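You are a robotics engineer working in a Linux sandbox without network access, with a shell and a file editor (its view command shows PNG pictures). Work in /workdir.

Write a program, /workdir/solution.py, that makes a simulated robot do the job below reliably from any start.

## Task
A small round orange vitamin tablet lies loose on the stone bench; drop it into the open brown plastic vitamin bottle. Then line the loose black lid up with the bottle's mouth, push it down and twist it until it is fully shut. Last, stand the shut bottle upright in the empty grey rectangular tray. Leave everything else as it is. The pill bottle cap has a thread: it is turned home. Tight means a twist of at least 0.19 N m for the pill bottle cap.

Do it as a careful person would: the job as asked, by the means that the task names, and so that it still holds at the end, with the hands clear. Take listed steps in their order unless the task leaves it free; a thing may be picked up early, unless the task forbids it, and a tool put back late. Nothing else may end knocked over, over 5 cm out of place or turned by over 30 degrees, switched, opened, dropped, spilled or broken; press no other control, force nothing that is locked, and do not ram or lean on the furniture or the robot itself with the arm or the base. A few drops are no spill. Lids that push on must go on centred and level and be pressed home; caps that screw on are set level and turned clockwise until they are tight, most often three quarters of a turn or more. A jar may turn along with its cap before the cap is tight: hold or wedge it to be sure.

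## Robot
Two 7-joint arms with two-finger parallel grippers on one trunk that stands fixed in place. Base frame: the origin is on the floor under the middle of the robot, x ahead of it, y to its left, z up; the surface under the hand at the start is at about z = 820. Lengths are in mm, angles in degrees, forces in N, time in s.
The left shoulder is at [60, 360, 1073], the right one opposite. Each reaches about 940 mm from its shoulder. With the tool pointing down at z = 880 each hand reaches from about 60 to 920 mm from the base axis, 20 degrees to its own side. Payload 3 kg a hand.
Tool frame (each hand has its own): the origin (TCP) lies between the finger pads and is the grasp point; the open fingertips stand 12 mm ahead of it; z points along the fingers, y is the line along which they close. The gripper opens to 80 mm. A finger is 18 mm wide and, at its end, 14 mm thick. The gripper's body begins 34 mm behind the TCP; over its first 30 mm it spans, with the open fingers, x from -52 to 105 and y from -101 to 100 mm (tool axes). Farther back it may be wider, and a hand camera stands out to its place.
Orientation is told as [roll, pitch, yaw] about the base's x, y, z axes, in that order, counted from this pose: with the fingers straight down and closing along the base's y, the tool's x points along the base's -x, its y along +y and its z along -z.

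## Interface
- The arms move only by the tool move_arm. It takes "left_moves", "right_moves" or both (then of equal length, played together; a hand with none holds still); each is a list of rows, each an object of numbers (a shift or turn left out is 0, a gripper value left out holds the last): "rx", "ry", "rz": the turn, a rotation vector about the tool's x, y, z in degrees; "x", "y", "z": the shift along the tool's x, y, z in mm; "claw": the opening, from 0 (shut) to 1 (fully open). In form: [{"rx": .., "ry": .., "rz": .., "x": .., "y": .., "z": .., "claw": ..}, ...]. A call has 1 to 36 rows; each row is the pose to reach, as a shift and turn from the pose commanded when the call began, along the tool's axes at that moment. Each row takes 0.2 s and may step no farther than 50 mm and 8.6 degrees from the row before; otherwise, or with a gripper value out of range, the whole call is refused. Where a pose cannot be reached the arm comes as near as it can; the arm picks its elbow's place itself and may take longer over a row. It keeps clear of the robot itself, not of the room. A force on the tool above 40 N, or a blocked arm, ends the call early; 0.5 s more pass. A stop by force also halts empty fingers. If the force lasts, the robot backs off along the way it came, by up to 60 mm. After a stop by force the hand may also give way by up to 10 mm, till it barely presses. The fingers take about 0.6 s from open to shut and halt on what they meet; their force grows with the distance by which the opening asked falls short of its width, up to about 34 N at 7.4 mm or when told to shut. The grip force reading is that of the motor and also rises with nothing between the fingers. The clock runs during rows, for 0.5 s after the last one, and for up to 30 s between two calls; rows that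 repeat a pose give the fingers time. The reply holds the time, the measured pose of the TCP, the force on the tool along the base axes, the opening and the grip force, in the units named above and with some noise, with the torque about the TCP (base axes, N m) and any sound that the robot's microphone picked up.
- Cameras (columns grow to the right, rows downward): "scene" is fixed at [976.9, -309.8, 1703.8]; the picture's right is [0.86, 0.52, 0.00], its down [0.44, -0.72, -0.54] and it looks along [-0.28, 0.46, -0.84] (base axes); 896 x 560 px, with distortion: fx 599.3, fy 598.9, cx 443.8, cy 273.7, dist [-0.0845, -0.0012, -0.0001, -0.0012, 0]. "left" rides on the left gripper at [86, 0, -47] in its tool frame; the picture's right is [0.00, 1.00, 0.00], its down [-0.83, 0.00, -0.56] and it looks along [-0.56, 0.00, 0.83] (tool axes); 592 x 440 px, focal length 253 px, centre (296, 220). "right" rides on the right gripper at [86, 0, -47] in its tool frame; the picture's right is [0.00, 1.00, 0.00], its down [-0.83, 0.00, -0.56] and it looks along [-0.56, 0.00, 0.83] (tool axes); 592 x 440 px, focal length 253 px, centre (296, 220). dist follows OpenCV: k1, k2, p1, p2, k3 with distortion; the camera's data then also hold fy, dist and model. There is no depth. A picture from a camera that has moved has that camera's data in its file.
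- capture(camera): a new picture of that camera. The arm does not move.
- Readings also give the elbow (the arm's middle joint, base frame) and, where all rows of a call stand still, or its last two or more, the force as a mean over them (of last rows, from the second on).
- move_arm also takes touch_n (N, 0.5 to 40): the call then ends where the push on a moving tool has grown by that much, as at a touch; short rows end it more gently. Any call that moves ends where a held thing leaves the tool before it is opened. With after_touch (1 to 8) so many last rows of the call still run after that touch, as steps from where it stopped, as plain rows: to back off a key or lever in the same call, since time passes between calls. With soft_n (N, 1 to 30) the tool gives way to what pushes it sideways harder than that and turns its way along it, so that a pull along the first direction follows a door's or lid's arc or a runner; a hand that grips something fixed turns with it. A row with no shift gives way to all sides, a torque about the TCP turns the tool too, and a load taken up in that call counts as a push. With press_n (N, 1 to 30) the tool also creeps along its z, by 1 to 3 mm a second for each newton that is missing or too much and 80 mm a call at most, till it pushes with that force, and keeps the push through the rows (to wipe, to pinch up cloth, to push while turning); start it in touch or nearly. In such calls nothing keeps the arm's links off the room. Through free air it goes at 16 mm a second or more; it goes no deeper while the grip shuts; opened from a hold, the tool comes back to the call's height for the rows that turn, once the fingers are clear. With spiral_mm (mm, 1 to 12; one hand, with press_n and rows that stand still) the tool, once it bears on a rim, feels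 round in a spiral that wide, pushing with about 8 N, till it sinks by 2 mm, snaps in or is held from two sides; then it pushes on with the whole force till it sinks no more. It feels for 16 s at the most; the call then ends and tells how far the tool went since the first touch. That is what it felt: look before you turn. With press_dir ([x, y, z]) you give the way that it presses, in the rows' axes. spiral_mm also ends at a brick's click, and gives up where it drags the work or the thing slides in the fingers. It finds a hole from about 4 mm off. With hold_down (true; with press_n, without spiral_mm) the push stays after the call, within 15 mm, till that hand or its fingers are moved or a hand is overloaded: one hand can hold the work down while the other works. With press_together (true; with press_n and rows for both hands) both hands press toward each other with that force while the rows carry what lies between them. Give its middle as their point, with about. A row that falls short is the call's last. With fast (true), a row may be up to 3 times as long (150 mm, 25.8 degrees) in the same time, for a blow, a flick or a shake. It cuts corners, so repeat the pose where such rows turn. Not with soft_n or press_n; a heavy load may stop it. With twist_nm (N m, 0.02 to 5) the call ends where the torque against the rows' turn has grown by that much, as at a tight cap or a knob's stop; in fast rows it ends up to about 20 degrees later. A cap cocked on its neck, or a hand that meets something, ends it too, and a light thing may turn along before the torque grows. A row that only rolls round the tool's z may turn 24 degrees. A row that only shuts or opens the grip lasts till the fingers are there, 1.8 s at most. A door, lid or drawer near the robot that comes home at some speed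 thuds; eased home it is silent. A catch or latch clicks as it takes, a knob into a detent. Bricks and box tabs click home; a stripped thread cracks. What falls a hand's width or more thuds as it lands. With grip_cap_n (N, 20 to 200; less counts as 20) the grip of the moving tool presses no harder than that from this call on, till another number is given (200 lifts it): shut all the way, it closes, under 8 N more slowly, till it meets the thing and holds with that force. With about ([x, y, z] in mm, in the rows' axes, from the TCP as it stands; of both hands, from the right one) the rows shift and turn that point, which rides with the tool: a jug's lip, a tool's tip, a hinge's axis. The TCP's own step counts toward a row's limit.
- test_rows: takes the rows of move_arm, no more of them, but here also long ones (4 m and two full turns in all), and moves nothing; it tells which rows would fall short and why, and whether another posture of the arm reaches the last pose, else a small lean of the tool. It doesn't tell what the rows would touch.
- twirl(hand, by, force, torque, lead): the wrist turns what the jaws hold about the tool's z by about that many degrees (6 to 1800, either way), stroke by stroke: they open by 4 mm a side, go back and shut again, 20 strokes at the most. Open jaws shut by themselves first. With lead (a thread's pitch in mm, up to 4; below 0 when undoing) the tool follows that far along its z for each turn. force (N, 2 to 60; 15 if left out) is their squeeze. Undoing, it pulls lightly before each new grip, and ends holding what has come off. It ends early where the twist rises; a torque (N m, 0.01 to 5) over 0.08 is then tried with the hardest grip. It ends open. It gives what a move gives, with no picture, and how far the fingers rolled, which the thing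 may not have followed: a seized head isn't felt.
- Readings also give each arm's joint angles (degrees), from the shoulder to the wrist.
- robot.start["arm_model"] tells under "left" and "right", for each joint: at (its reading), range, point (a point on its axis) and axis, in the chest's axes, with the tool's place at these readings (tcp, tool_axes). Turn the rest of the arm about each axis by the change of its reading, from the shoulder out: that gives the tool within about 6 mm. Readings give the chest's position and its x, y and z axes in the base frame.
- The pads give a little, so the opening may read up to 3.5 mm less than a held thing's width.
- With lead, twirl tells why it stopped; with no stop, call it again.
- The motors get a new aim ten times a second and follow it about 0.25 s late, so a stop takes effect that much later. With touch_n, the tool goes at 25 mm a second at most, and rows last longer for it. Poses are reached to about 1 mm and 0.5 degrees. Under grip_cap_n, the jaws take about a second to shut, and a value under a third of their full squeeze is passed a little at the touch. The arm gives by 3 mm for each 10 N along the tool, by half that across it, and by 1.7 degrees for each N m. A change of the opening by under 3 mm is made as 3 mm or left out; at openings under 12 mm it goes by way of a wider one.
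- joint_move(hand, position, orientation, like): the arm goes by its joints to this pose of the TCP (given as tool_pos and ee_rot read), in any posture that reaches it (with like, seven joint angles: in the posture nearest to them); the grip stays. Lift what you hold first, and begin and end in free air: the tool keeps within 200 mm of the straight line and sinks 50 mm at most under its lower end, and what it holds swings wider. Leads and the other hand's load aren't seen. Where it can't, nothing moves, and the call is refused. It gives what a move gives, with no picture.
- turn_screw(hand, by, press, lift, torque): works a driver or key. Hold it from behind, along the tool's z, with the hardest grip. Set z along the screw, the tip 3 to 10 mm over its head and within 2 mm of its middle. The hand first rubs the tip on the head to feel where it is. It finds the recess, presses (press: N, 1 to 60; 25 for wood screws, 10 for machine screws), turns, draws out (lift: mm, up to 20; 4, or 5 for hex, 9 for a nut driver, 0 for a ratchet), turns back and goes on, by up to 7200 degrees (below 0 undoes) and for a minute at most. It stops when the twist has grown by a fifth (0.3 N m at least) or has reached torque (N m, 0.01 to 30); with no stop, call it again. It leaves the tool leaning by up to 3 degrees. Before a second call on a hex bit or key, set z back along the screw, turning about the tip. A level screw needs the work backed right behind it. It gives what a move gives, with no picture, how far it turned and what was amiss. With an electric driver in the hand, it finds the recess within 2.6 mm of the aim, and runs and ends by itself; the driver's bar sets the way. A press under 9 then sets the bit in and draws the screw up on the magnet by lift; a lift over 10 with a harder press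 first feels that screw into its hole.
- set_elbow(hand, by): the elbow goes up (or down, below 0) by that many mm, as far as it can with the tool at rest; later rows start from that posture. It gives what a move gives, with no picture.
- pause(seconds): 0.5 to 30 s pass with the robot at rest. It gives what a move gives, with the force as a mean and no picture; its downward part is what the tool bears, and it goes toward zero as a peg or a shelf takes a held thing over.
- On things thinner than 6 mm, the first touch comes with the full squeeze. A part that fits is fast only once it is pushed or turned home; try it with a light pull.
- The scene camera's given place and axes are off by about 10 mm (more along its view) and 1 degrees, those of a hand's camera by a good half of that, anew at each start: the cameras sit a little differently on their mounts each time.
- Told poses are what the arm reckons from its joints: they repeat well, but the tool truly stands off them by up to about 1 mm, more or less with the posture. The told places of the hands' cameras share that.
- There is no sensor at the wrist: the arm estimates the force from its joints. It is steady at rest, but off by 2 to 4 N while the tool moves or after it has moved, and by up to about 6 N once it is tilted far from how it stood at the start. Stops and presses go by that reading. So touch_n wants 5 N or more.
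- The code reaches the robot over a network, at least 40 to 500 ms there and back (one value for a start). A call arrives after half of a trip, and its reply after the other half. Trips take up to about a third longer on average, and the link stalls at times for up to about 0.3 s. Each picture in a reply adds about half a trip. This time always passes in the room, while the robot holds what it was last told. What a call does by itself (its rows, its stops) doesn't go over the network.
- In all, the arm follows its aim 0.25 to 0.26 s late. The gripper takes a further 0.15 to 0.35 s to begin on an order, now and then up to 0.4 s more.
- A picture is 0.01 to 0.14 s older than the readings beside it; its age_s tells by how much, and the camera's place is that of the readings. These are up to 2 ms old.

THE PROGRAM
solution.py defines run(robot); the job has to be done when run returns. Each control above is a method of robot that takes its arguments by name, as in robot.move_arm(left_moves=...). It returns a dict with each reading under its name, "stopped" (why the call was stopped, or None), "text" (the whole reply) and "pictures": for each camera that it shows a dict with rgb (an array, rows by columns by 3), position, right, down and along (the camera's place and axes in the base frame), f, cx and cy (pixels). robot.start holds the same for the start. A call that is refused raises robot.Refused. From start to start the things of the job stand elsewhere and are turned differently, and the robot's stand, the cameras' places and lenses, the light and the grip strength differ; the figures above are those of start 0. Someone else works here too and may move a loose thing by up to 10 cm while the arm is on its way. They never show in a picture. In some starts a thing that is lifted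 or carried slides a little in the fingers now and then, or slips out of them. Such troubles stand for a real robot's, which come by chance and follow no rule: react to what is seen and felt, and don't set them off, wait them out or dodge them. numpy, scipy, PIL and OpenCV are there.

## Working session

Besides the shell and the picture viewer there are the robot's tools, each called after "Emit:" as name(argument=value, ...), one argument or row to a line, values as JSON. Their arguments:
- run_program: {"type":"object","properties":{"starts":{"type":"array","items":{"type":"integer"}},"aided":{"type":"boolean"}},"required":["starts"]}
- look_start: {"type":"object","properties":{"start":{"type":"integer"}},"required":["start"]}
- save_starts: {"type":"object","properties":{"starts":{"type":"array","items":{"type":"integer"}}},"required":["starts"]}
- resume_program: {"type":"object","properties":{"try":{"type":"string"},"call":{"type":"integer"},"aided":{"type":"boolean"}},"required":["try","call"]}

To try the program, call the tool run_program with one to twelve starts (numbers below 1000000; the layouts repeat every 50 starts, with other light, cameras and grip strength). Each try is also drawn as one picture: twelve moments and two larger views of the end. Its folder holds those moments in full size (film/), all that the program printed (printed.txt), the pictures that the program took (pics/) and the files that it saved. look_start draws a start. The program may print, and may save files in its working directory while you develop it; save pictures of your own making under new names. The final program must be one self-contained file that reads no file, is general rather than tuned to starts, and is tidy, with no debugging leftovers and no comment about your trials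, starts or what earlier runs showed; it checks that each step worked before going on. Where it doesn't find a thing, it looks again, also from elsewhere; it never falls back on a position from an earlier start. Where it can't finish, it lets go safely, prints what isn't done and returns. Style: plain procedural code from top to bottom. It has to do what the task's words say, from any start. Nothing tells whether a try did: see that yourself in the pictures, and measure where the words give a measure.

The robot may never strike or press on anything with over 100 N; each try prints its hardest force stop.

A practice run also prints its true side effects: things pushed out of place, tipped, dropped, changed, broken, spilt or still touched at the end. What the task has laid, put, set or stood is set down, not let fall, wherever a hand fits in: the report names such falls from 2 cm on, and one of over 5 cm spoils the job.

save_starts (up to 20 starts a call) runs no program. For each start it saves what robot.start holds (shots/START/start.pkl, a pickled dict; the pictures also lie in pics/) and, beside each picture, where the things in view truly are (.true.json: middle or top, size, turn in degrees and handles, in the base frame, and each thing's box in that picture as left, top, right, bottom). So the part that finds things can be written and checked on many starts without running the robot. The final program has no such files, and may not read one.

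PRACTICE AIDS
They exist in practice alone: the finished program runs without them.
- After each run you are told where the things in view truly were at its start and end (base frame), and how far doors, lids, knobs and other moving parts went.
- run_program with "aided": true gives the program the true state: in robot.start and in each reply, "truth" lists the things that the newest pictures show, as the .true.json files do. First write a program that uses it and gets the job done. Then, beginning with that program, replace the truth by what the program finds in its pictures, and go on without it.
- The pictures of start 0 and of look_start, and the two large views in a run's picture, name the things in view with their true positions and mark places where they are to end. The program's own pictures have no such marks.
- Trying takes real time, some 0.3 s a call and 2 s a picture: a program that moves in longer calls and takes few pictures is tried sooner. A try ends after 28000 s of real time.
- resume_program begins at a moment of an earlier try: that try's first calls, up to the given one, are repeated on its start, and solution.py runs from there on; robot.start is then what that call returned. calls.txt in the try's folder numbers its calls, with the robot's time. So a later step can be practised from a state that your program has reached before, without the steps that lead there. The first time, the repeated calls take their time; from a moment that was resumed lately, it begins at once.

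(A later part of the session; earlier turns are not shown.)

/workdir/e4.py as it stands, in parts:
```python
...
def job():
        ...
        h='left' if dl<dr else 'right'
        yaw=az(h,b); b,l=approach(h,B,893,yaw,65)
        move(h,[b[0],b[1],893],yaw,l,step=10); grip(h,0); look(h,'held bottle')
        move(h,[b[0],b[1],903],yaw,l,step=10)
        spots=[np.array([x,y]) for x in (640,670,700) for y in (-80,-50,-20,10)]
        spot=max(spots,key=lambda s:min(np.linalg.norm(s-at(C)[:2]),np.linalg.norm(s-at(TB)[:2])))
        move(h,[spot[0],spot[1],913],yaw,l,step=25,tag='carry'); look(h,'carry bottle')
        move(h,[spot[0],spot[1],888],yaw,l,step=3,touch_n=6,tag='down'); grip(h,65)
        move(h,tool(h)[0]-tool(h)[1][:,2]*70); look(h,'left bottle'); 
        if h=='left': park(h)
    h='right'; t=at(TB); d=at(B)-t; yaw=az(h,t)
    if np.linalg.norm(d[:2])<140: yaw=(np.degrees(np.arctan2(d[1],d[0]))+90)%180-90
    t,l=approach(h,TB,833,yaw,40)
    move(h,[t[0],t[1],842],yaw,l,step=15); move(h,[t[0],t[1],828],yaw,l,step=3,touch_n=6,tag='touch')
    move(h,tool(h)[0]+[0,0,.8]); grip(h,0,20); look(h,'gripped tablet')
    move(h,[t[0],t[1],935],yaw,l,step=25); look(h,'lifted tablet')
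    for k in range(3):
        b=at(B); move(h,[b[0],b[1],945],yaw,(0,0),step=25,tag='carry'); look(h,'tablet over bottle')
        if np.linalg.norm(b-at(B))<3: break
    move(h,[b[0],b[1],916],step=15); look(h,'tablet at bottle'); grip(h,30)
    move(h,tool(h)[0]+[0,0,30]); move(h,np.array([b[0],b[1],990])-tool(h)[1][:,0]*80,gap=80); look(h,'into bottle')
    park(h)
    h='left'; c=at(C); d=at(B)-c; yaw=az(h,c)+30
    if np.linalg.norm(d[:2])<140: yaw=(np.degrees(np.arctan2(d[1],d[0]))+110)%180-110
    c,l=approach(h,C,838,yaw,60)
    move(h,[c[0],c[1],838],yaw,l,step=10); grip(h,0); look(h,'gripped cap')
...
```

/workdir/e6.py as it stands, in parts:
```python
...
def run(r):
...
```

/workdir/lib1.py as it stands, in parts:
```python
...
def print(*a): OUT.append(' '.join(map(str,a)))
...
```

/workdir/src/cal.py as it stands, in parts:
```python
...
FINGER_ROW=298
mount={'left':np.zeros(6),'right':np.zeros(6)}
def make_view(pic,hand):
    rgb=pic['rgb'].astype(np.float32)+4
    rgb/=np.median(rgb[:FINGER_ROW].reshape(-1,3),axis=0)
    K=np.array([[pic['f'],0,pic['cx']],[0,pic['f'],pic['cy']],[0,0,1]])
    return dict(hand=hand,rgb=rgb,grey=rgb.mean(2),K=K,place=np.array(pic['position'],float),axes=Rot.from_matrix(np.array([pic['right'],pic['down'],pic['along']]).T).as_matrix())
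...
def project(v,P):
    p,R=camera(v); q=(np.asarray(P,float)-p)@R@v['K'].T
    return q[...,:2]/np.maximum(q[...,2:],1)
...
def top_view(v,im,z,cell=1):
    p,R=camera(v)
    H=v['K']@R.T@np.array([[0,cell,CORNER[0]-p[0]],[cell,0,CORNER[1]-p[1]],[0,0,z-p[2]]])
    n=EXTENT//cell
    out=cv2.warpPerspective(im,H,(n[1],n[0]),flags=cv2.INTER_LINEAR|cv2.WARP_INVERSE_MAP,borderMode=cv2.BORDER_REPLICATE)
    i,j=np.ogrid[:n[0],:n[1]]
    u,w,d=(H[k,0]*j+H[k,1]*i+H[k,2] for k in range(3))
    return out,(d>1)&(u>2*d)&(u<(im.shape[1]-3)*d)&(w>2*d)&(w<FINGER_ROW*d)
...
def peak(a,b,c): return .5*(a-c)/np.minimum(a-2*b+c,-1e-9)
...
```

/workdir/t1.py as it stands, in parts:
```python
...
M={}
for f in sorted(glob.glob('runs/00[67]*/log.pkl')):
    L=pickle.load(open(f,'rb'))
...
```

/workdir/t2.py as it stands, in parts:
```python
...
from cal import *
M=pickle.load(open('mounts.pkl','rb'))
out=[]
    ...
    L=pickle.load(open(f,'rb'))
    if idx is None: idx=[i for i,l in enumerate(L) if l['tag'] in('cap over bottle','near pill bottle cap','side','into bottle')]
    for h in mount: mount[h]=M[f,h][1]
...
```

View /workdir/v/a.png

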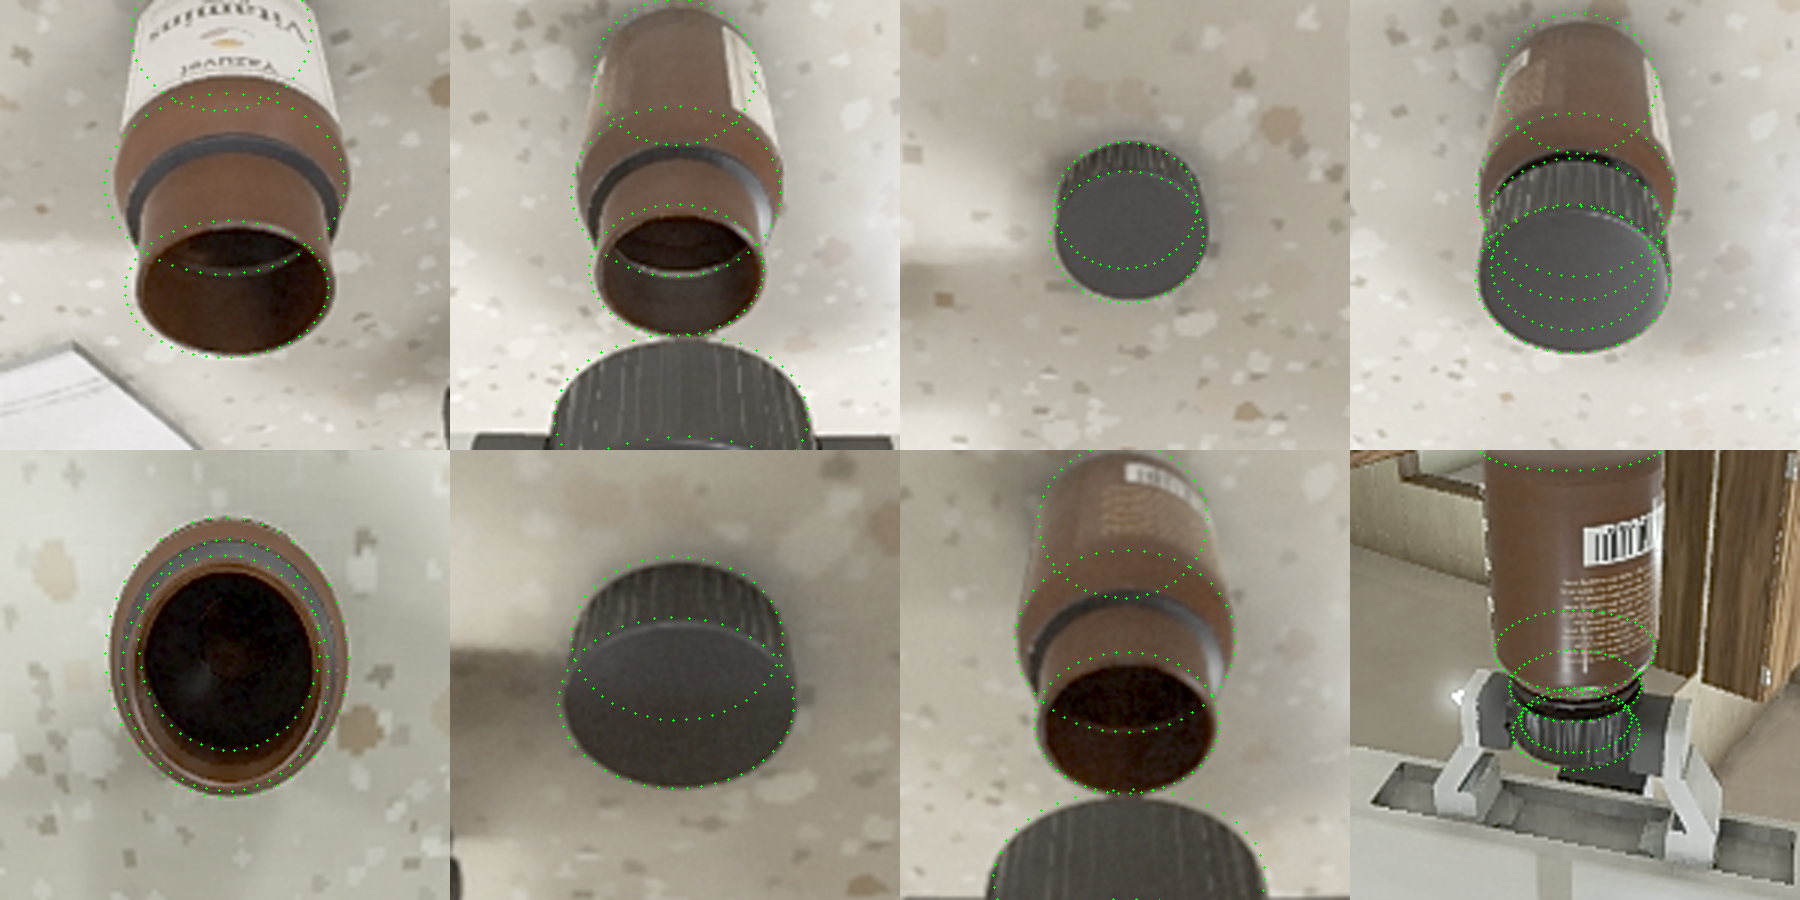

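```bash
cd /workdir && cat > src/fit.py <<'E'
from cal import *
from scipy.ndimage import map_coordinates, gaussian_filter1d
ROUND=np.linspace(0,2*np.pi,72,endpoint=False)
def solid(shape,foot,axis=(0,0,1)):
    a=np.array(axis,float); u=np.cross(a,[.6,.64,.48]); u/=np.linalg.norm(u)
    ring=np.outer(np.cos(ROUND),u)+np.outer(np.sin(ROUND),np.cross(a,u))
    return [np.vstack([foot+h*a+r*ring for h,r in part]) for part in shape]
def outline(v,parts,step=2.5):
    hulls=[cv2.convexHull(project(v,P).astype(np.float32))[:,0] for P in parts]
    pts,normals,owner=[],[],[]
    for k,h in enumerate(hulls):
        side=np.roll(h,-1,0)-h; size=np.linalg.norm(side,axis=1)+1e-9; run=np.cumsum(size)
        s=np.arange(0,run[-1],max(step,run[-1]/150)); i=np.searchsorted(run,s)
        t=side[i]/size[i,None]; p=h[i]+t*(s-run[i]+size[i])[:,None]
        keep=[all(cv2.pointPolygonTest(o,(float(x),float(y)),True)<-1 for o in hulls if o is not h) for x,y in p]
        pts.append(p[keep]); normals.append(np.c_[t[:,1],-t[:,0]][keep]); owner.append(np.full(sum(keep),k))
    return np.vstack(pts),np.vstack(normals),np.concatenate(owner)
def edges(v,pts,normals,reach):
    s=np.arange(-reach-2,reach+2.01,.5)
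    q=pts[:,None]+normals[:,None]*s[:,None]
    level=map_coordinates(v['rgb'][...,2],[q[...,1],q[...,0]],order=1,mode='nearest')
    slope=gaussian_filter1d(level,1.6,axis=1,order=1)
    k=4+(slope*(1-.4*(s/reach)**2))[:,4:-4].argmax(1); i=np.arange(len(k))
    off=s[k]+.5*np.clip(peak(slope[i,k-1],slope[i,k],slope[i,k+1]),-1,1)
    return off,level[i,k-4]<.75*level[i,k+4]
def visible(v,pts): return (pts>3).all(1)&(pts[:,0]<v['rgb'].shape[1]-4)&(pts[:,1]<v.get('fingers',FINGER_ROW))
def gather(v,parts,reach):
    pts,normals,owner=outline(v,parts); ok=visible(v,pts)
    pts,normals,owner=pts[ok],normals[ok],owner[ok]
    off,strong=edges(v,pts,normals,reach)
    return normals[strong],((pts*normals).sum(1)+off)[strong],owner[strong],len(pts)
def misfit(v,parts,found):
    normals,dist,owner,_=found
    return np.concatenate([dist[owner==k]-(project(v,P)@normals[owner==k].T).max(0) for k,P in enumerate(parts)])
E
cat > t3.py <<'E'
import sys,glob,pickle,time; sys.path.insert(0,'src')
from fit import *
np.set_printoptions(precision=2,suppress=True,linewidth=200)
M=pickle.load(open('mounts.pkl','rb'))
def bottle(q): return [[(0,q[0]),(q[1],22),(q[2],q[8]),(q[3],q[4])],[(q[3],q[4]),(q[5],q[4])],[(q[5],q[6]),(q[7],q[6])]]
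for f in sorted(glob.glob('runs/00[67]*/log.pkl')):
    L=pickle.load(open(f,'rb'))
    for h in mount: mount[h]=M[f,h][1]
    for h in ('left','right'):
        idx=[l for l in L if l['hand']==h and l['tag'] in('tablet over bottle','into bottle','cap over bottle','near pill bottle','hover pill bottle','left bottle')]
        if len(idx)<2: continue
        V=[make_view(l,h) for l in idx]; B=[np.array(l['truth']['pill bottle']['centre'],float)-[0,0,40] for l in idx]
        for v in V:
            p,R=tool=idx[V.index(v) if 0 else [id(x) for x in V].index(id(v))]['tool']; v['fingers']=project(v,p+R@[19,0,19])[1]-2
        keys=sorted(set(tuple(b) for b in B)); n=len(keys)
        q0=np.array([20,3,54,64,18,66,15.5,80,22]); x=np.r_[q0,np.zeros(2*n)]
        def parts(x,b): k=keys.index(tuple(b)); return solid(bottle(x),b+[x[9+2*k],x[10+2*k],0])
        for reach in(5,3,3):
            F=[gather(v,parts(x,b),reach) for v,b in zip(V,B)]
            err=lambda x:np.concatenate([misfit(v,parts(x,b),fo) for v,b,fo in zip(V,B,F)]+[.3*(x[:9]-q0)])
            x=least_squares(err,x,loss='cauchy',f_scale=.4).x
        print(f[5:16],h[0],len(V),x,np.median(abs(err(x))).round(2))
E
python3 t3.py
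```

```text
006_start0/ l 4 [19.16  4.53 55.35 64.   18.13 65.19 15.48 80.61 21.71  0.37 -0.04 -0.08 -0.11] 0.26
006_start0/ r 2 [20.    4.01 53.42 64.14 18.47 66.   15.95 80.3  21.99  0.35 -0.01] 0.15
006_start1/ r 2 [20.    3.39 54.37 63.99 17.87 65.81 15.69 79.58 21.81 -0.01  0.09] 0.15
006_start2/ r 2 [20.27  4.24 54.25 64.34 18.53 65.96 15.6  80.58 21.92 -0.14  0.28] 0.24
007_start10 l 4 [20.    2.97 54.98 64.14 17.96 65.85 15.73 79.68 21.74 -0.26  0.92  0.2   1.12] 0.26
007_start10 r 2 [20.    2.19 53.41 64.57 18.92 65.73 15.12 80.34 21.87 -0.42 -0.07] 0.15
007_start11 l 4 [20.    4.48 55.05 64.   18.08 65.8  15.78 79.83 21.71  0.65 -0.64  0.07  0.38] 0.27
007_start11 r 2 [20.    4.05 55.13 64.23 18.01 65.72 15.64 80.1  21.72  0.29 -0.42] 0.12
007_start12 r 2 [20.    3.93 54.42 64.   18.16 66.05 15.74 80.14 21.91  0.22 -0.51] 0.17
007_start13 r 2 [20.    3.7  54.68 63.96 18.07 65.68 15.7  80.04 21.89 -0.12  0.1 ] 0.16
007_start3/ r 5 [19.93  4.18 54.96 64.75 17.79 65.95 15.5  79.99 21.68 -0.47  0.45 -0.5   0.51] 0.24
007_start4/ r 2 [20.27  3.58 54.5  64.28 18.55 65.84 15.59 79.86 21.91  0.11  0.25] 0.28
007_start5/ r 2 [20.    3.63 55.47 64.   18.05 65.63 15.76 80.12 21.79  0.13  1.28] 0.23
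007_start6/ r 2 [20.    4.46 55.5  63.62 18.   66.01 15.61 81.   21.81  0.11  0.9 ] 0.21
007_start8/ r 5 [20.    4.55 53.98 64.44 18.59 65.75 15.64 79.9  21.91 -0.09  0.42 -0.46  0.15] 0.28
007_start9/ r 5 [20.    3.44 54.02 64.   17.73 65.94 15.45 79.29 21.79  0.45 -0.18  0.12  0.2 ] 0.21
```

```bash
cd /workdir && cat > t4.py <<'E'
import sys,glob,pickle,time; sys.path.insert(0,'src')
from fit import *
M=pickle.load(open('mounts.pkl','rb'))
rows=[]
for f in sorted(glob.glob('runs/00[67]*/log.pkl')):
    L=pickle.load(open(f,'rb'))
    for h in mount: mount[h]=M[f,h][1]
    t=np.array(L[-1]['truth']['drawer tray']['centre'])[:2]-CORNER
    row=[]
    idx=[l for l in L if l['hand']=='left' and l['tag']=='survey']+[l for l in L if l['tag'] in('over tray','end')][-2:]
    if len(idx)<6: continue
    for l in idx:
        v=make_view(l,'left'); im,ok=top_view(v,v['rgb'],855); im=np.pad(im*ok[...,None],((100,100),(100,100),(0,0)))
        i,j=t.astype(int)+100
        row.append(np.clip(im[i-145:i+145,j-145:j+145,::-1]*170,0,255).astype(np.uint8))
    rows.append(np.hstack(row))
cv2.imwrite('v/a.png',np.vstack(rows[:5]))
E
python3 t4.py
```

```text
(no output)
```

View /workdir/v/a.png

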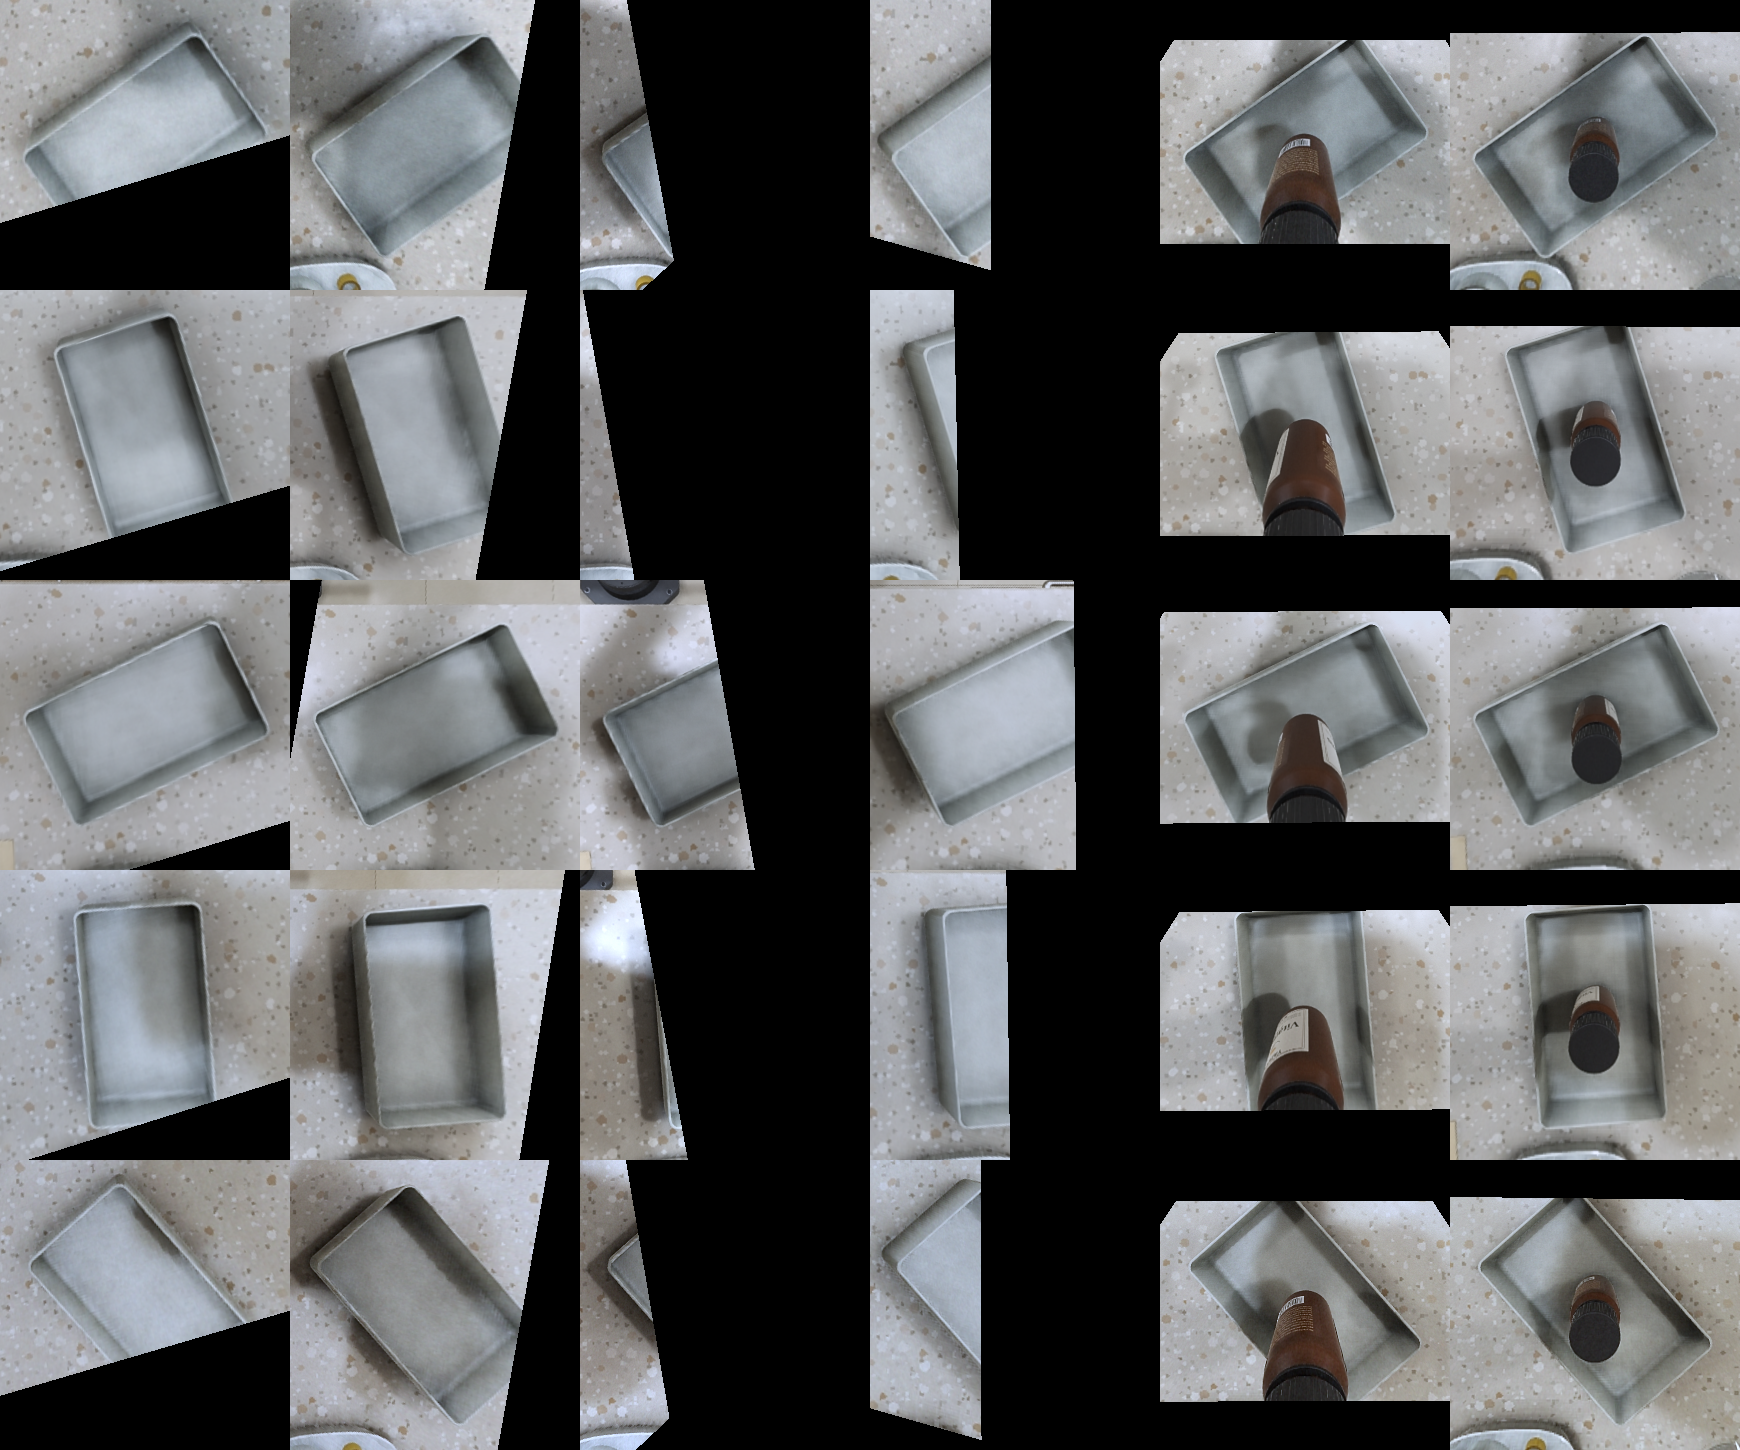

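```bash
cd /workdir && cat > src/head.py <<'E'
"""Drop the tablet into the bottle, screw the cap on tight and stand the bottle in the tray.

Lengths are in mm and angles in degrees, in the robot's base frame.
"""
import itertools

import cv2
import numpy as np
from scipy.ndimage import gaussian_filter1d, map_coordinates
from scipy.optimize import least_squares
from scipy.spatial.transform import Rotation

BENCH = 820.0
UP = np.array([0.0, 0.0, 1.0])
DOWN = np.diag([-1.0, 1.0, -1.0])
SHOULDER = {"left": np.array([60.0, 360.0, 1073.0]), "right": np.array([60.0, -360.0, 1073.0])}
SIDE = {"left": 1, "right": -1}

# The part of the bench that is mapped from above.
MAP_CORNER = np.array([460.0, -700.0])
MAP_SIZE = np.array([560, 1460])

# Round things are stacks of convex parts, each a list of (height, radius).
BODY = [[(0, 20), (4, 21.9), (54.5, 21.9), (64, 18), (66, 18)]]
SHAPES = {
    "tablet": [[(0, 8.9), (6, 8.9)]],
    "cap": [[(0, 18.4), (15, 18.4), (16, 17.6)]],
    "open bottle": BODY + [[(66, 15.65), (80, 15.65)]],
    "shut bottle": BODY + [[(66, 18.4), (81, 18.4), (82, 17.6)]],
}
TRAY_HALF = np.array([108.5, 63.5])
TRAY_RIM = BENCH + 35
TRAY_FLOOR = BENCH + 4

mount = {"left": np.zeros(6), "right": np.zeros(6)}


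def unit(angle):
    return np.array([np.cos(np.radians(angle)), np.sin(np.radians(angle))])


def bearing(vector):
    return np.degrees(np.arctan2(vector[1], vector[0]))


def distance(a, b):
    return np.hypot(a[0] - b[0], a[1] - b[1])


def at_height(point, z):
    return np.array([point[0], point[1], z], float)


def ramp(value, low, high):
    return np.clip((value - low) / (high - low), 0, 1)


def peak(before, at, after):
    """Where a parabola through three samples peaks, counted from the middle one."""
    return 0.5 * (before - after) / np.minimum(before - 2 * at + after, -1e-9)

E
cat > src/vision.py <<'E'

# ---------------------------------------------------------------- cameras

def make_view(picture, hand, pose, gap):
    """A hand camera's picture, scaled so that the bench is about white, with its geometry."""
    rgb = picture["rgb"].astype(np.float32) + 4
    rgb /= np.median(rgb[:280].reshape(-1, 3), axis=0)
    lens = np.array([[picture["f"], 0, picture["cx"]],
                     [0, picture.get("fy", picture["f"]), picture["cy"]], [0, 0, 1]])
    if "dist" in picture:
        rgb = np.maximum(cv2.undistort(rgb, lens, np.array(picture["dist"], float)), 0.01)
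    axes = np.array([picture["right"], picture["down"], picture["along"]]).T
    view = {"hand": hand, "rgb": rgb, "lens": lens, "pose": pose, "gap": gap,
            "place": np.array(picture["position"], float), "axes": Rotation.from_matrix(axes).as_matrix()}
    mask_fingers(view)
    return view


def mask_fingers(view, margin=2):
    """Marks the pixels that show the room and not the hand's own fingers."""
    view["open"] = np.zeros(view["rgb"].shape[:2], np.uint8)
    view["open"][3:-3, 3:-3] = 1
    point, axes = view["pose"]
    inner = view["gap"] / 2 - margin - 1
    for side in (-1, 1):
        corners = [(x * (9 + margin), side * y, z) for x in (-1, 1)
                   for y, z in ((inner, 12 + margin), (inner + 17 + 2 * margin, 12 + margin),
                                (inner - 6, -30), (inner + 50, -30))]
        mask_out(view, point + np.array(corners) @ axes.T)


def mask_out(view, points):
    cv2.fillConvexPoly(view["open"], cv2.convexHull(project(view, points).round().astype(np.int32)), 0)


def camera(view, error=None):
    """The camera's true place and axes, given the error of its mount."""
    error = mount[view["hand"]] if error is None else error
    return (view["place"] + view["axes"] @ error[:3],
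            view["axes"] @ Rotation.from_rotvec(error[3:], degrees=True).as_matrix())


def project(view, points):
    place, axes = camera(view)
    rays = (points - place) @ axes @ view["lens"].T
    return rays[..., :2] / np.maximum(rays[..., 2:], 5)


def onto_bench(view, pixels, error):
    place, axes = camera(view, error)
    rays = np.c_[pixels, np.ones(len(pixels))] @ np.linalg.inv(view["lens"]).T @ axes.T
    return place[:2] + rays[:, :2] * (BENCH - place[2]) / rays[:, 2:]


def top_view(view, image, z, cell=1):
    """The image laid onto the level plane at z, and where that is seen steeply enough."""
    place, axes = camera(view)
    x, y = MAP_CORNER - place[:2]
    warp = view["lens"] @ axes.T @ np.array([[0, cell, x], [cell, 0, y], [0, 0, z - place[2]]])
    rows, columns = MAP_SIZE // cell
    i, j = np.ogrid[:rows, :columns]
    steep = (x + i * cell) ** 2 + (y + j * cell) ** 2 < (2.2 * (place[2] - z)) ** 2
    ahead = warp[2, 0] * j + warp[2, 1] * i + warp[2, 2] > 5
    laid, seen = (cv2.warpPerspective(layer, warp, (columns, rows), borderMode=cv2.BORDER_REPLICATE,
                                      flags=cv2.INTER_LINEAR | cv2.WARP_INVERSE_MAP)
                  for layer in (image, view["open"]))
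    return laid, (seen > 0) & steep & ahead


def speckles(view):
    """The bench's grain from above, free of light and shade."""
    laid, seen = top_view(view, np.log(view["rgb"].mean(2)), BENCH)
    return np.clip(cv2.GaussianBlur(laid, (0, 0), 1.2) - cv2.GaussianBlur(laid, (0, 0), 4), -0.08, 0.08), seen


def match_speckles(views, reach):
    """For each pair of views, the pixels that show the same patches of the bench."""
    grains = [speckles(view) for view in views]
    half, wide = 20, 20 + reach
    matches = []
    for a, b in itertools.combinations(range(len(views)), 2):
        shared = cv2.erode((grains[a][1] & grains[b][1]).astype(np.uint8), np.ones((2 * half, 2 * half)))
        pairs = []
        for i, j in itertools.product(*(range(wide, size - wide - 1, 30) for size in MAP_SIZE)):
            if not shared[i, j]:
                continue
            score = cv2.matchTemplate(grains[b][0][i - wide:i + wide + 1, j - wide:j + wide + 1],
                                      grains[a][0][i - half:i + half + 1, j - half:j + half + 1],
                                      cv2.TM_CCOEFF_NORMED)
            k, m = np.unravel_index(score.argmax(), score.shape)
            if score[k, m] > 0.7 and min(k, m) > 0 and max(k, m) < 2 * reach:
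                pairs.append([[i, j, BENCH], [i + k - reach + peak(*score[k - 1:k + 2, m]),
                                              j + m - reach + peak(*score[k, m - 1:m + 2]), BENCH]])
        if len(pairs) > 3:
            points = np.array(pairs) + at_height(MAP_CORNER, 0)
            matches.append((views[a], project(views[a], points[:, 0]), views[b], project(views[b], points[:, 1])))
    return matches


def calibrate(hand, views):
    """Finds the camera's mount error that makes the bench's grain agree in all views."""
    def mismatch(error):
        gaps = [(onto_bench(a, in_a, error) - onto_bench(b, in_b, error)).ravel() for a, in_a, b, in_b in matches]
        return np.concatenate(gaps + [error * [0.1, 0.1, 0.1, 1, 1, 1]])

    for reach, margin in ((36, 9), (5, 3)):
        for view in views:
            mask_fingers(view, margin)
        matches = match_speckles(views, reach)
        rough = least_squares(mismatch, mount[hand], loss="soft_l1").x
        mount[hand] = least_squares(mismatch, rough, loss="cauchy", f_scale=0.5).x
    left_over = np.abs(mismatch(mount[hand]))
    return len(left_over) > 150 and np.median(left_over) < 0.8


def height_map(views):
    """How high things may stand on each 4 mm cell: space is free along rays that end on bare bench."""
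    grains = [speckles(view) for view in views]
    power = [cv2.blur(grain * grain, (17, 17)) + 1e-6 for grain, _ in grains]
    bare = [np.zeros(MAP_SIZE, bool) for _ in views]
    for a, b in itertools.combinations(range(len(views)), 2):
        if np.linalg.norm(views[a]["place"] - views[b]["place"]) > 80:
            alike = cv2.blur(grains[a][0] * grains[b][0], (17, 17)) > 0.65 * np.sqrt(power[a] * power[b])
            alike &= grains[a][1] & grains[b][1]
            bare[a] |= alike
            bare[b] |= alike
    bare = [(cv2.blur(cells.astype(np.float32), (21, 21))[::4, ::4] > 0.6).astype(np.uint8) for cells in bare]
    filled = np.ones(bare[0].shape, bool)
    heights = np.zeros(bare[0].shape)
    for height in range(0, 130, 10):
        for view, cells in zip(views, bare):
            place = camera(view)[0]
            scale = (place[2] - BENCH) / (place[2] - BENCH - height)
            i, j = (place[:2] - MAP_CORNER) / 4 * (1 - scale)
            filled &= cv2.warpAffine(cells, np.array([[scale, 0, j], [0, scale, i]]), cells.shape[::-1],
                                     flags=cv2.INTER_NEAREST | cv2.WARP_INVERSE_MAP) == 0
        heights[filled] = height + 10
    share = (heights == 0).mean(1)
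    front = np.argmax(share > 0.5 * share.max())
    heights[:front + 4] = 0
    return heights, MAP_CORNER[0] + 4 * front


# ---------------------------------------------------------------- finding things

def solid(shape, foot, axis=UP):
    """Points on the rings of each part of a round thing."""
    across = np.cross(axis, [0.6, 0.64, 0.48])
    across /= np.linalg.norm(across)
    ring = unit(np.arange(0, 360, 5)).T @ np.array([across, np.cross(axis, across)])
    return [np.vstack([foot + height * axis + radius * ring for height, radius in part]) for part in shape]


def outline(view, parts):
    """Visible pixels of a solid's outline, their outward normals and the part that each is on."""
    hulls = [cv2.convexHull(project(view, part).astype(np.float32))[:, 0] for part in parts]
    rows = []
    for number, hull in enumerate(hulls):
        sides = np.roll(hull, -1, 0) - hull
        lengths = np.linalg.norm(sides, axis=1) + 1e-6
        run = np.cumsum(lengths)
        marks = np.arange(0, run[-1], max(2, run[-1] / 120))
        i = np.minimum(np.searchsorted(run, marks), len(run) - 1)
        tangents = sides[i] / lengths[i, None]
        pixels = hull[i] + tangents * (marks - run[i] + lengths[i])[:, None]
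        rows += [(x, y, ty, -tx, number) for (x, y), (tx, ty) in zip(pixels.tolist(), tangents.tolist())
                 if all(cv2.pointPolygonTest(other, (x, y), True) < -1 for other in hulls if other is not hull)]
    rows = np.array(rows).reshape(-1, 5)
    return rows[map_coordinates(view["open"], [rows[:, 1], rows[:, 0]], order=0) > 0], len(rows)


def find_edges(view, parts, reach):
    """Near the outline, where the picture steps from dark to bright in blue: normal, offset, part."""
    rows, count = outline(view, parts)
    steps = np.arange(-reach - 2, reach + 2.1, 0.5)
    probes = rows[:, None, :2] + rows[:, None, 2:4] * steps[:, None]
    level = map_coordinates(view["rgb"][..., 2], [probes[..., 1], probes[..., 0]], order=1, mode="nearest")
    slope = gaussian_filter1d(level, 1.6, axis=1, order=1)
    i, k = np.arange(len(rows)), 4 + (slope * (1 - 0.4 * (steps / reach) ** 2))[:, 4:-4].argmax(1)
    shift = steps[k] + 0.5 * np.clip(peak(slope[i, k - 1], slope[i, k], slope[i, k + 1]), -1, 1)
    edges = np.c_[rows[:, 2:4], (rows[:, :2] * rows[:, 2:4]).sum(1) + shift, rows[:, 4]]
    return edges[level[i, k - 4] < 0.78 * level[i, k + 4]], len(rows), count


def fit_solid(views, build, guess, reaches=(9, 4, 2.5)):
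    """Fits the numbers that build() makes a solid from; also tells the share of its outline that is borne out."""
    def misfit(numbers):
        parts = build(numbers)
        gaps = [edges[edges[:, 3] == k, 2] - (project(view, part) @ edges[edges[:, 3] == k, :2].T).max(0)
                for view, (edges, _, _) in zip(views, found) for k, part in enumerate(parts)]
        return np.concatenate(gaps + [0.02 * (numbers - guess)])

    guess = numbers = np.array(guess, float)
    for reach in reaches:
        found = [find_edges(view, build(numbers), reach) for view in views]
        numbers = numbers + least_squares(lambda step: misfit(numbers + step), 0 * numbers, loss="cauchy",
                                          f_scale=reach / 5, max_nfev=12, xtol=1e-3).x
    shown = max(sum(visible for _, visible, _ in found), 0.55 * min(count for _, _, count in found), 1)
    return numbers, (np.abs(misfit(numbers)[:-len(guess)]) < 1.1).sum() / shown


def likeness(view, name):
    """For each pixel, how well its colour fits the thing."""
    red, green, blue = cv2.split(cv2.GaussianBlur(view["rgb"], (0, 0), 0.8))
    if name == "tablet":
        return ramp((red - blue) / (red + blue), 0.25, 0.42) * ramp(red, 0.4, 0.6) * ramp(green / red, 0.88, 0.78)
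    warm = ramp((red - green) / (red + green), 0.06, 0.16)
    dark = ramp(green, 0.7, 0.45)
    return dark * (1 - warm) if name == "cap" else dark * warm * ramp(red, 0.85, 0.65)


def disc(radius):
    cells = cv2.getStructuringElement(cv2.MORPH_ELLIPSE, (2 * radius + 1, 2 * radius + 1)).astype(np.float32)
    return cells / cells.sum()


def blobs(views, name, z, radius, near, within):
    """The likeliest places of a patch of the thing's colour at height z."""
    total = weight = 0
    for view in views:
        laid, seen = top_view(view, likeness(view, name), z, 2)
        total, weight = total + laid * seen, weight + seen.astype(np.float32)
    inner, outer = (cv2.filter2D(total, -1, disc(r)) / (cv2.filter2D(weight, -1, disc(r)) + 0.1)
                    for r in (round(radius / 2), round(radius * 1.25)))
    score = inner - outer
    x, y = MAP_CORNER[:, None, None] + 2 * np.indices(score.shape)
    score[np.hypot(x - near[0], y - near[1]) > within] = 0
    i, j = np.nonzero((score > 0.12) & (score == cv2.dilate(score, np.ones((15, 15)))))
    return [np.array([x[i[k], j[k]], y[i[k], j[k]]]) for k in np.argsort(-score[i, j])[:6]]


def colour_share(views, name, parts):
    """How much of the solid's picture has the thing's colour."""
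    values = []
    for view in views:
        inside = np.zeros_like(view["open"])
        for part in parts:
            cv2.fillConvexPoly(inside, cv2.convexHull(project(view, part).round().astype(np.int32)), 1)
        values.append(likeness(view, name)[inside & view["open"] > 0])
    return np.concatenate(values + [[0]]).mean()


def showing(views, point):
    """The views that show a point from fairly near."""
    return [view for view in views if distance(view["place"], point) < 2.2 * (view["place"][2] - point[2])
            and map_coordinates(view["open"], project(view, point)[::-1, None], order=0)[0]]


def posed(name, numbers, floor):
    """A thing's foot and axis: upright from (x, y), on its side from its middle's (x, y, heading)."""
    if len(numbers) == 2:
        return at_height(numbers, floor), UP
    axis = at_height(unit(numbers[2]), 0)
    return at_height(numbers, floor + radius_of(name)) - axis * height_of(name) / 2, axis


def radius_of(name):
    return max(radius for part in SHAPES[name] for _, radius in part)


def height_of(name):
    return SHAPES[name][-1][-1][0]


def find_round(name, views, near=(0, 0), within=1e4, floor=BENCH, lying=False):
    """The place of the tablet, the cap or the bottle, with its heading if it is sought lying; or None."""
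    def build(numbers):
        return solid(SHAPES[name], *posed(name, numbers, floor))

    is_bottle = name.endswith("bottle")
    z = floor + (radius_of(name) if lying else 55 if is_bottle else height_of(name) - 2)
    best, best_score = None, 0
    for place in blobs(views, name, z, radius_of(name), near, within):
        some = showing(views, at_height(place, z))
        if not some:
            continue
        for guess in [(*place, heading) for heading in range(0, 360, 45)] if lying else [place]:
            numbers, share = fit_solid(some, build, guess, (20, 14, 9, 4, 2.5) if lying or is_bottle else (9, 4, 2.5))
            colour = colour_share(some, name, build(numbers))
            DEBUG.append((name, numbers.round(1), round(share, 2), round(colour, 2), len(some)))
            if colour > (0.2 if is_bottle else 0.45) and share > (0.5 if is_bottle else 0.6) and share > best_score:
                best, best_score = numbers, share
    return best


def find_tray(views, near=(0, 0), within=1e4):
    """The tray's middle and heading, from the thin bright line of its rim; or None."""
    total = weight = 0
    for view in views:
        laid, seen = top_view(view, np.log(view["rgb"].mean(2)), TRAY_RIM)
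        laid = cv2.GaussianBlur(laid, (0, 0), 1.6)
        bends = np.array([cv2.Sobel(laid, -1, dx, dy)[::2, ::2] for dx, dy in ((0, 2), (1, 1), (2, 0))])
        seen = cv2.erode(seen.astype(np.uint8), np.ones((7, 7)))[::2, ::2]
        total, weight = total + seen * bends / (np.linalg.norm(bends, axis=0) + 0.03), weight + seen
    bends = np.pad(total / np.maximum(weight, 1), ((0, 0), (66, 66), (66, 66))).astype(np.float32)
    rows, columns = weight.shape
    x, y = MAP_CORNER[:, None, None] + 2 * np.indices(weight.shape)
    allowed = np.hypot(x - near[0], y - near[1]) < within
    best, best_score = None, 0
    for heading in np.arange(0, 180, 1.5):
        sides = []
        for k in range(4):
            normal, along = unit(heading + 90 * k), unit(heading + 90 * k + 90)
            ridge = np.tensordot(-np.float32([normal[0] ** 2, 2 * normal[0] * normal[1], normal[1] ** 2]), bends, 1)
            marks = normal * TRAY_HALF[k % 2] + np.outer(np.linspace(-0.9, 0.9, 14), along) * TRAY_HALF[1 - k % 2]
            sides.append(sum(ridge[i:i + rows, j:j + columns] for i, j in (marks / 2 + 66).round().astype(int)) / 14)
        score = np.clip(sides, 0, 0.45).mean(0) * allowed
        i = np.unravel_index(score.argmax(), score.shape)
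        DEBUG.append(("tray", x[i], y[i], heading, score[i]))
        if score[i] > max(best_score, 0.2):
            best, best_score = np.array([x[i], y[i], heading]), score[i]
    return best

E
cat > vis.py <<'E'
DEBUG=[]
exec(open('/workdir/src/head.py').read()+open('/workdir/src/vision.py').read())
E
cat > t5.py <<'E'
import sys,glob,pickle,time
from vis import *
np.set_printoptions(precision=1,suppress=True,linewidth=200)
N={'tablet':'chewable tablet','cap':'pill bottle cap','open bottle':'pill bottle'}
M={}; maps=[]
for f in sorted(glob.glob('runs/00[67]*/log.pkl')):
    L=pickle.load(open(f,'rb')); V=[]; t=time.time()
    for h in ('left','right'):
        mount[h]=np.zeros(6)
        W=[make_view(l,h,l['tool'],l['width']) for l in L if l['hand']==h and l['tag'] in('start','survey')]
        ok=calibrate(h,W); V+=W; M[f,h]=mount[h].copy(); assert ok
    T=[l for l in L if l['tag']=='survey'][-1]['truth']
    t1=time.time(); H,front=height_map(V); maps.append(H); s=f'{f[5:16]} front {front} '; t2=time.time()
    for n in N:
        DEBUG.clear(); p=find_round(n,V)
        c=np.array(T[N[n]]['centre'][:2])
        s+=f"| {n} {None if p is None else p-c} {[(float(d[2]),float(d[3])) for d in DEBUG if distance(d[1],c)<4][:1]} false {max([(float(d[2]),float(d[3])) for d in DEBUG if distance(d[1],c)>4],default='')} "
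    t3=time.time(); DEBUG.clear(); p=find_tray(V); c=np.array(T['drawer tray']['centre'][:2])
    s+=f"| tray {None if p is None else p[:2]-c} {max(d[4] for d in DEBUG):.2f} false {max(d[4] for d in DEBUG if distance(d[1:3],c)>30):.2f}"
    print(s,np.diff([t,t1,t2,t3,time.time()]))
pickle.dump(M,open('mounts.pkl','wb'))
im=np.vstack([np.hstack(maps[k:k+3]) for k in range(0,12,3)])
cv2.imwrite('v/a.png',cv2.resize(cv2.applyColorMap((im*255/130).astype(np.uint8),cv2.COLORMAP_JET),None,fx=1.6,fy=1.6))
E
python3 t5.py
```

```text
006_start0/ front 600.0 | tablet [ 0.4 -0.3] [(0.97, 0.49)] false  | cap [ 0.6 -0.4] [(1.0, 0.87)] false (0.38, 0.82) | open bottle [ 0.6 -0.4] [(0.94, 0.61)] false (0.19, 0.34) | tray [-1.  1.] 0.45 false 0.30 [2.3 0.5 0.7 1. ]
006_start1/ front 552.0 | tablet [ 0.2 -0. ] [(0.9, 0.52)] false  | cap [0.4 0.5] [(1.0, 0.84)] false (0.38, 0.65) | open bottle [0.7 0.9] [(0.76, 0.6)] false (0.23, 0.55) | tray [-1.  1.] 0.45 false 0.23 [2.2 0.4 0.9 1.1]
006_start2/ front 548.0 | tablet [-0.1 -0.2] [(0.91, 0.58)] false  | cap [-0.1  0. ] [(1.0, 0.85)] false (0.45, 0.63) | open bottle [-0.1 -0.1] [(0.87, 0.55)] false (0.24, 0.3) | tray [-2.  0.] 0.45 false 0.24 [2.5 0.5 0.8 0.9]
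007_start10 front 548.0 | tablet [0.1 0. ] [(0.92, 0.53)] false  | cap [0.1 0.6] [(1.0, 0.84)] false (0.36, 0.64) | open bottle [0.1 0.7] [(0.65, 0.46)] false (0.24, 0.23) | tray [-1.  0.] 0.45 false 0.25 [2.4 0.4 0.7 1. ]
007_start11 front 552.0 | tablet [ 0.1 -0.4] [(0.95, 0.55)] false  | cap [ 0.6 -0.4] [(1.0, 0.89)] false (0.31, 0.59) | open bottle [ 0.9 -0. ] [(0.85, 0.64)] false (0.25, 0.39) | tray [0. 0.] 0.45 false 0.26 [2.4 0.4 0.8 1. ]
007_start12 front 604.0 | tablet [ 0.1 -0.7] [(0.91, 0.5)] false (0.4, 0.18) | cap [-0.1 -0.8] [(1.0, 0.9)] false (0.41, 0.63) | open bottle [-0.2 -0.8] [(0.85, 0.56)] false (0.3, 0.34) | tray [-1. -1.] 0.45 false 0.24 [2.1 0.5 1.1 0.9]
007_start13 front 552.0 | tablet [-0.1  0.2] [(1.0, 0.55)] false  | cap [0.2 0.1] [(1.0, 0.84)] false (0.49, 0.55) | open bottle [0.  0.1] [(0.86, 0.57)] false (0.29, 0.25) | tray [-1.  1.] 0.45 false 0.24 [2.2 0.6 0.9 1.2]
007_start3/ front 592.0 | tablet None [(1.0, 0.37)] false  | cap [-0.7  1.7] [(0.92, 0.83)] false (0.38, 0.46) | open bottle [-0.2  0.7] [(0.75, 0.48)] false (0.12, 0.22) | tray [-3.  2.] 0.45 false 0.24 [2.2 0.5 0.8 0.9]
007_start4/ front 548.0 | tablet [ 0.3 -0. ] [(0.96, 0.48)] false  | cap [0.4 1. ] [(1.0, 0.87)] false (0.29, 0.52) | open bottle [0.3 0.2] [(0.77, 0.51)] false (0.28, 0.45) | tray [-2.  2.] 0.45 false 0.24 [2.4 0.5 0.9 1.5]
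007_start5/ front 556.0 | tablet [0.5 1.1] [(0.89, 0.54)] false  | cap [0.3 1.5] [(1.0, 0.87)] false (0.44, 0.64) | open bottle [0.  1.3] [(0.77, 0.54)] false (0.27, 0.21) | tray [-1.  1.] 0.45 false 0.24 [2.3 0.4 0.8 1. ]
007_start6/ front 552.0 | tablet [0.4 0.9] [(0.94, 0.47)] false  | cap [-0.3  0.4] [(0.98, 0.84)] false (0.37, 0.6) | open bottle [-0.  1.] [(0.79, 0.59)] false (0.26, 0.33) | tray [-2.  1.] 0.45 false 0.24 [2.1 0.6 0.9 1. ]
007_start8/ front 604.0 | tablet [-0.5 -0. ] [(0.97, 0.59)] false  | cap [0.3 0.5] [(1.0, 0.9)] false (0.28, 0.67) | open bottle [0.3 0.2] [(0.91, 0.55)] false (0.26, 0.44) | tray [-2.  1.] 0.43 false 0.34 [2.2 0.4 0.9 1. ]
007_start9/ front 552.0 | tablet None [(0.92, 0.42)] false  | cap [0.2 0.6] [(1.0, 0.83)] false (0.29, 0.69) | open bottle [0.  0.4] [(0.79, 0.62)] false (0.15, 0.34) | tray [0. 2.] 0.45 false 0.23 [2.2 0.4 0.8 0.9]
```

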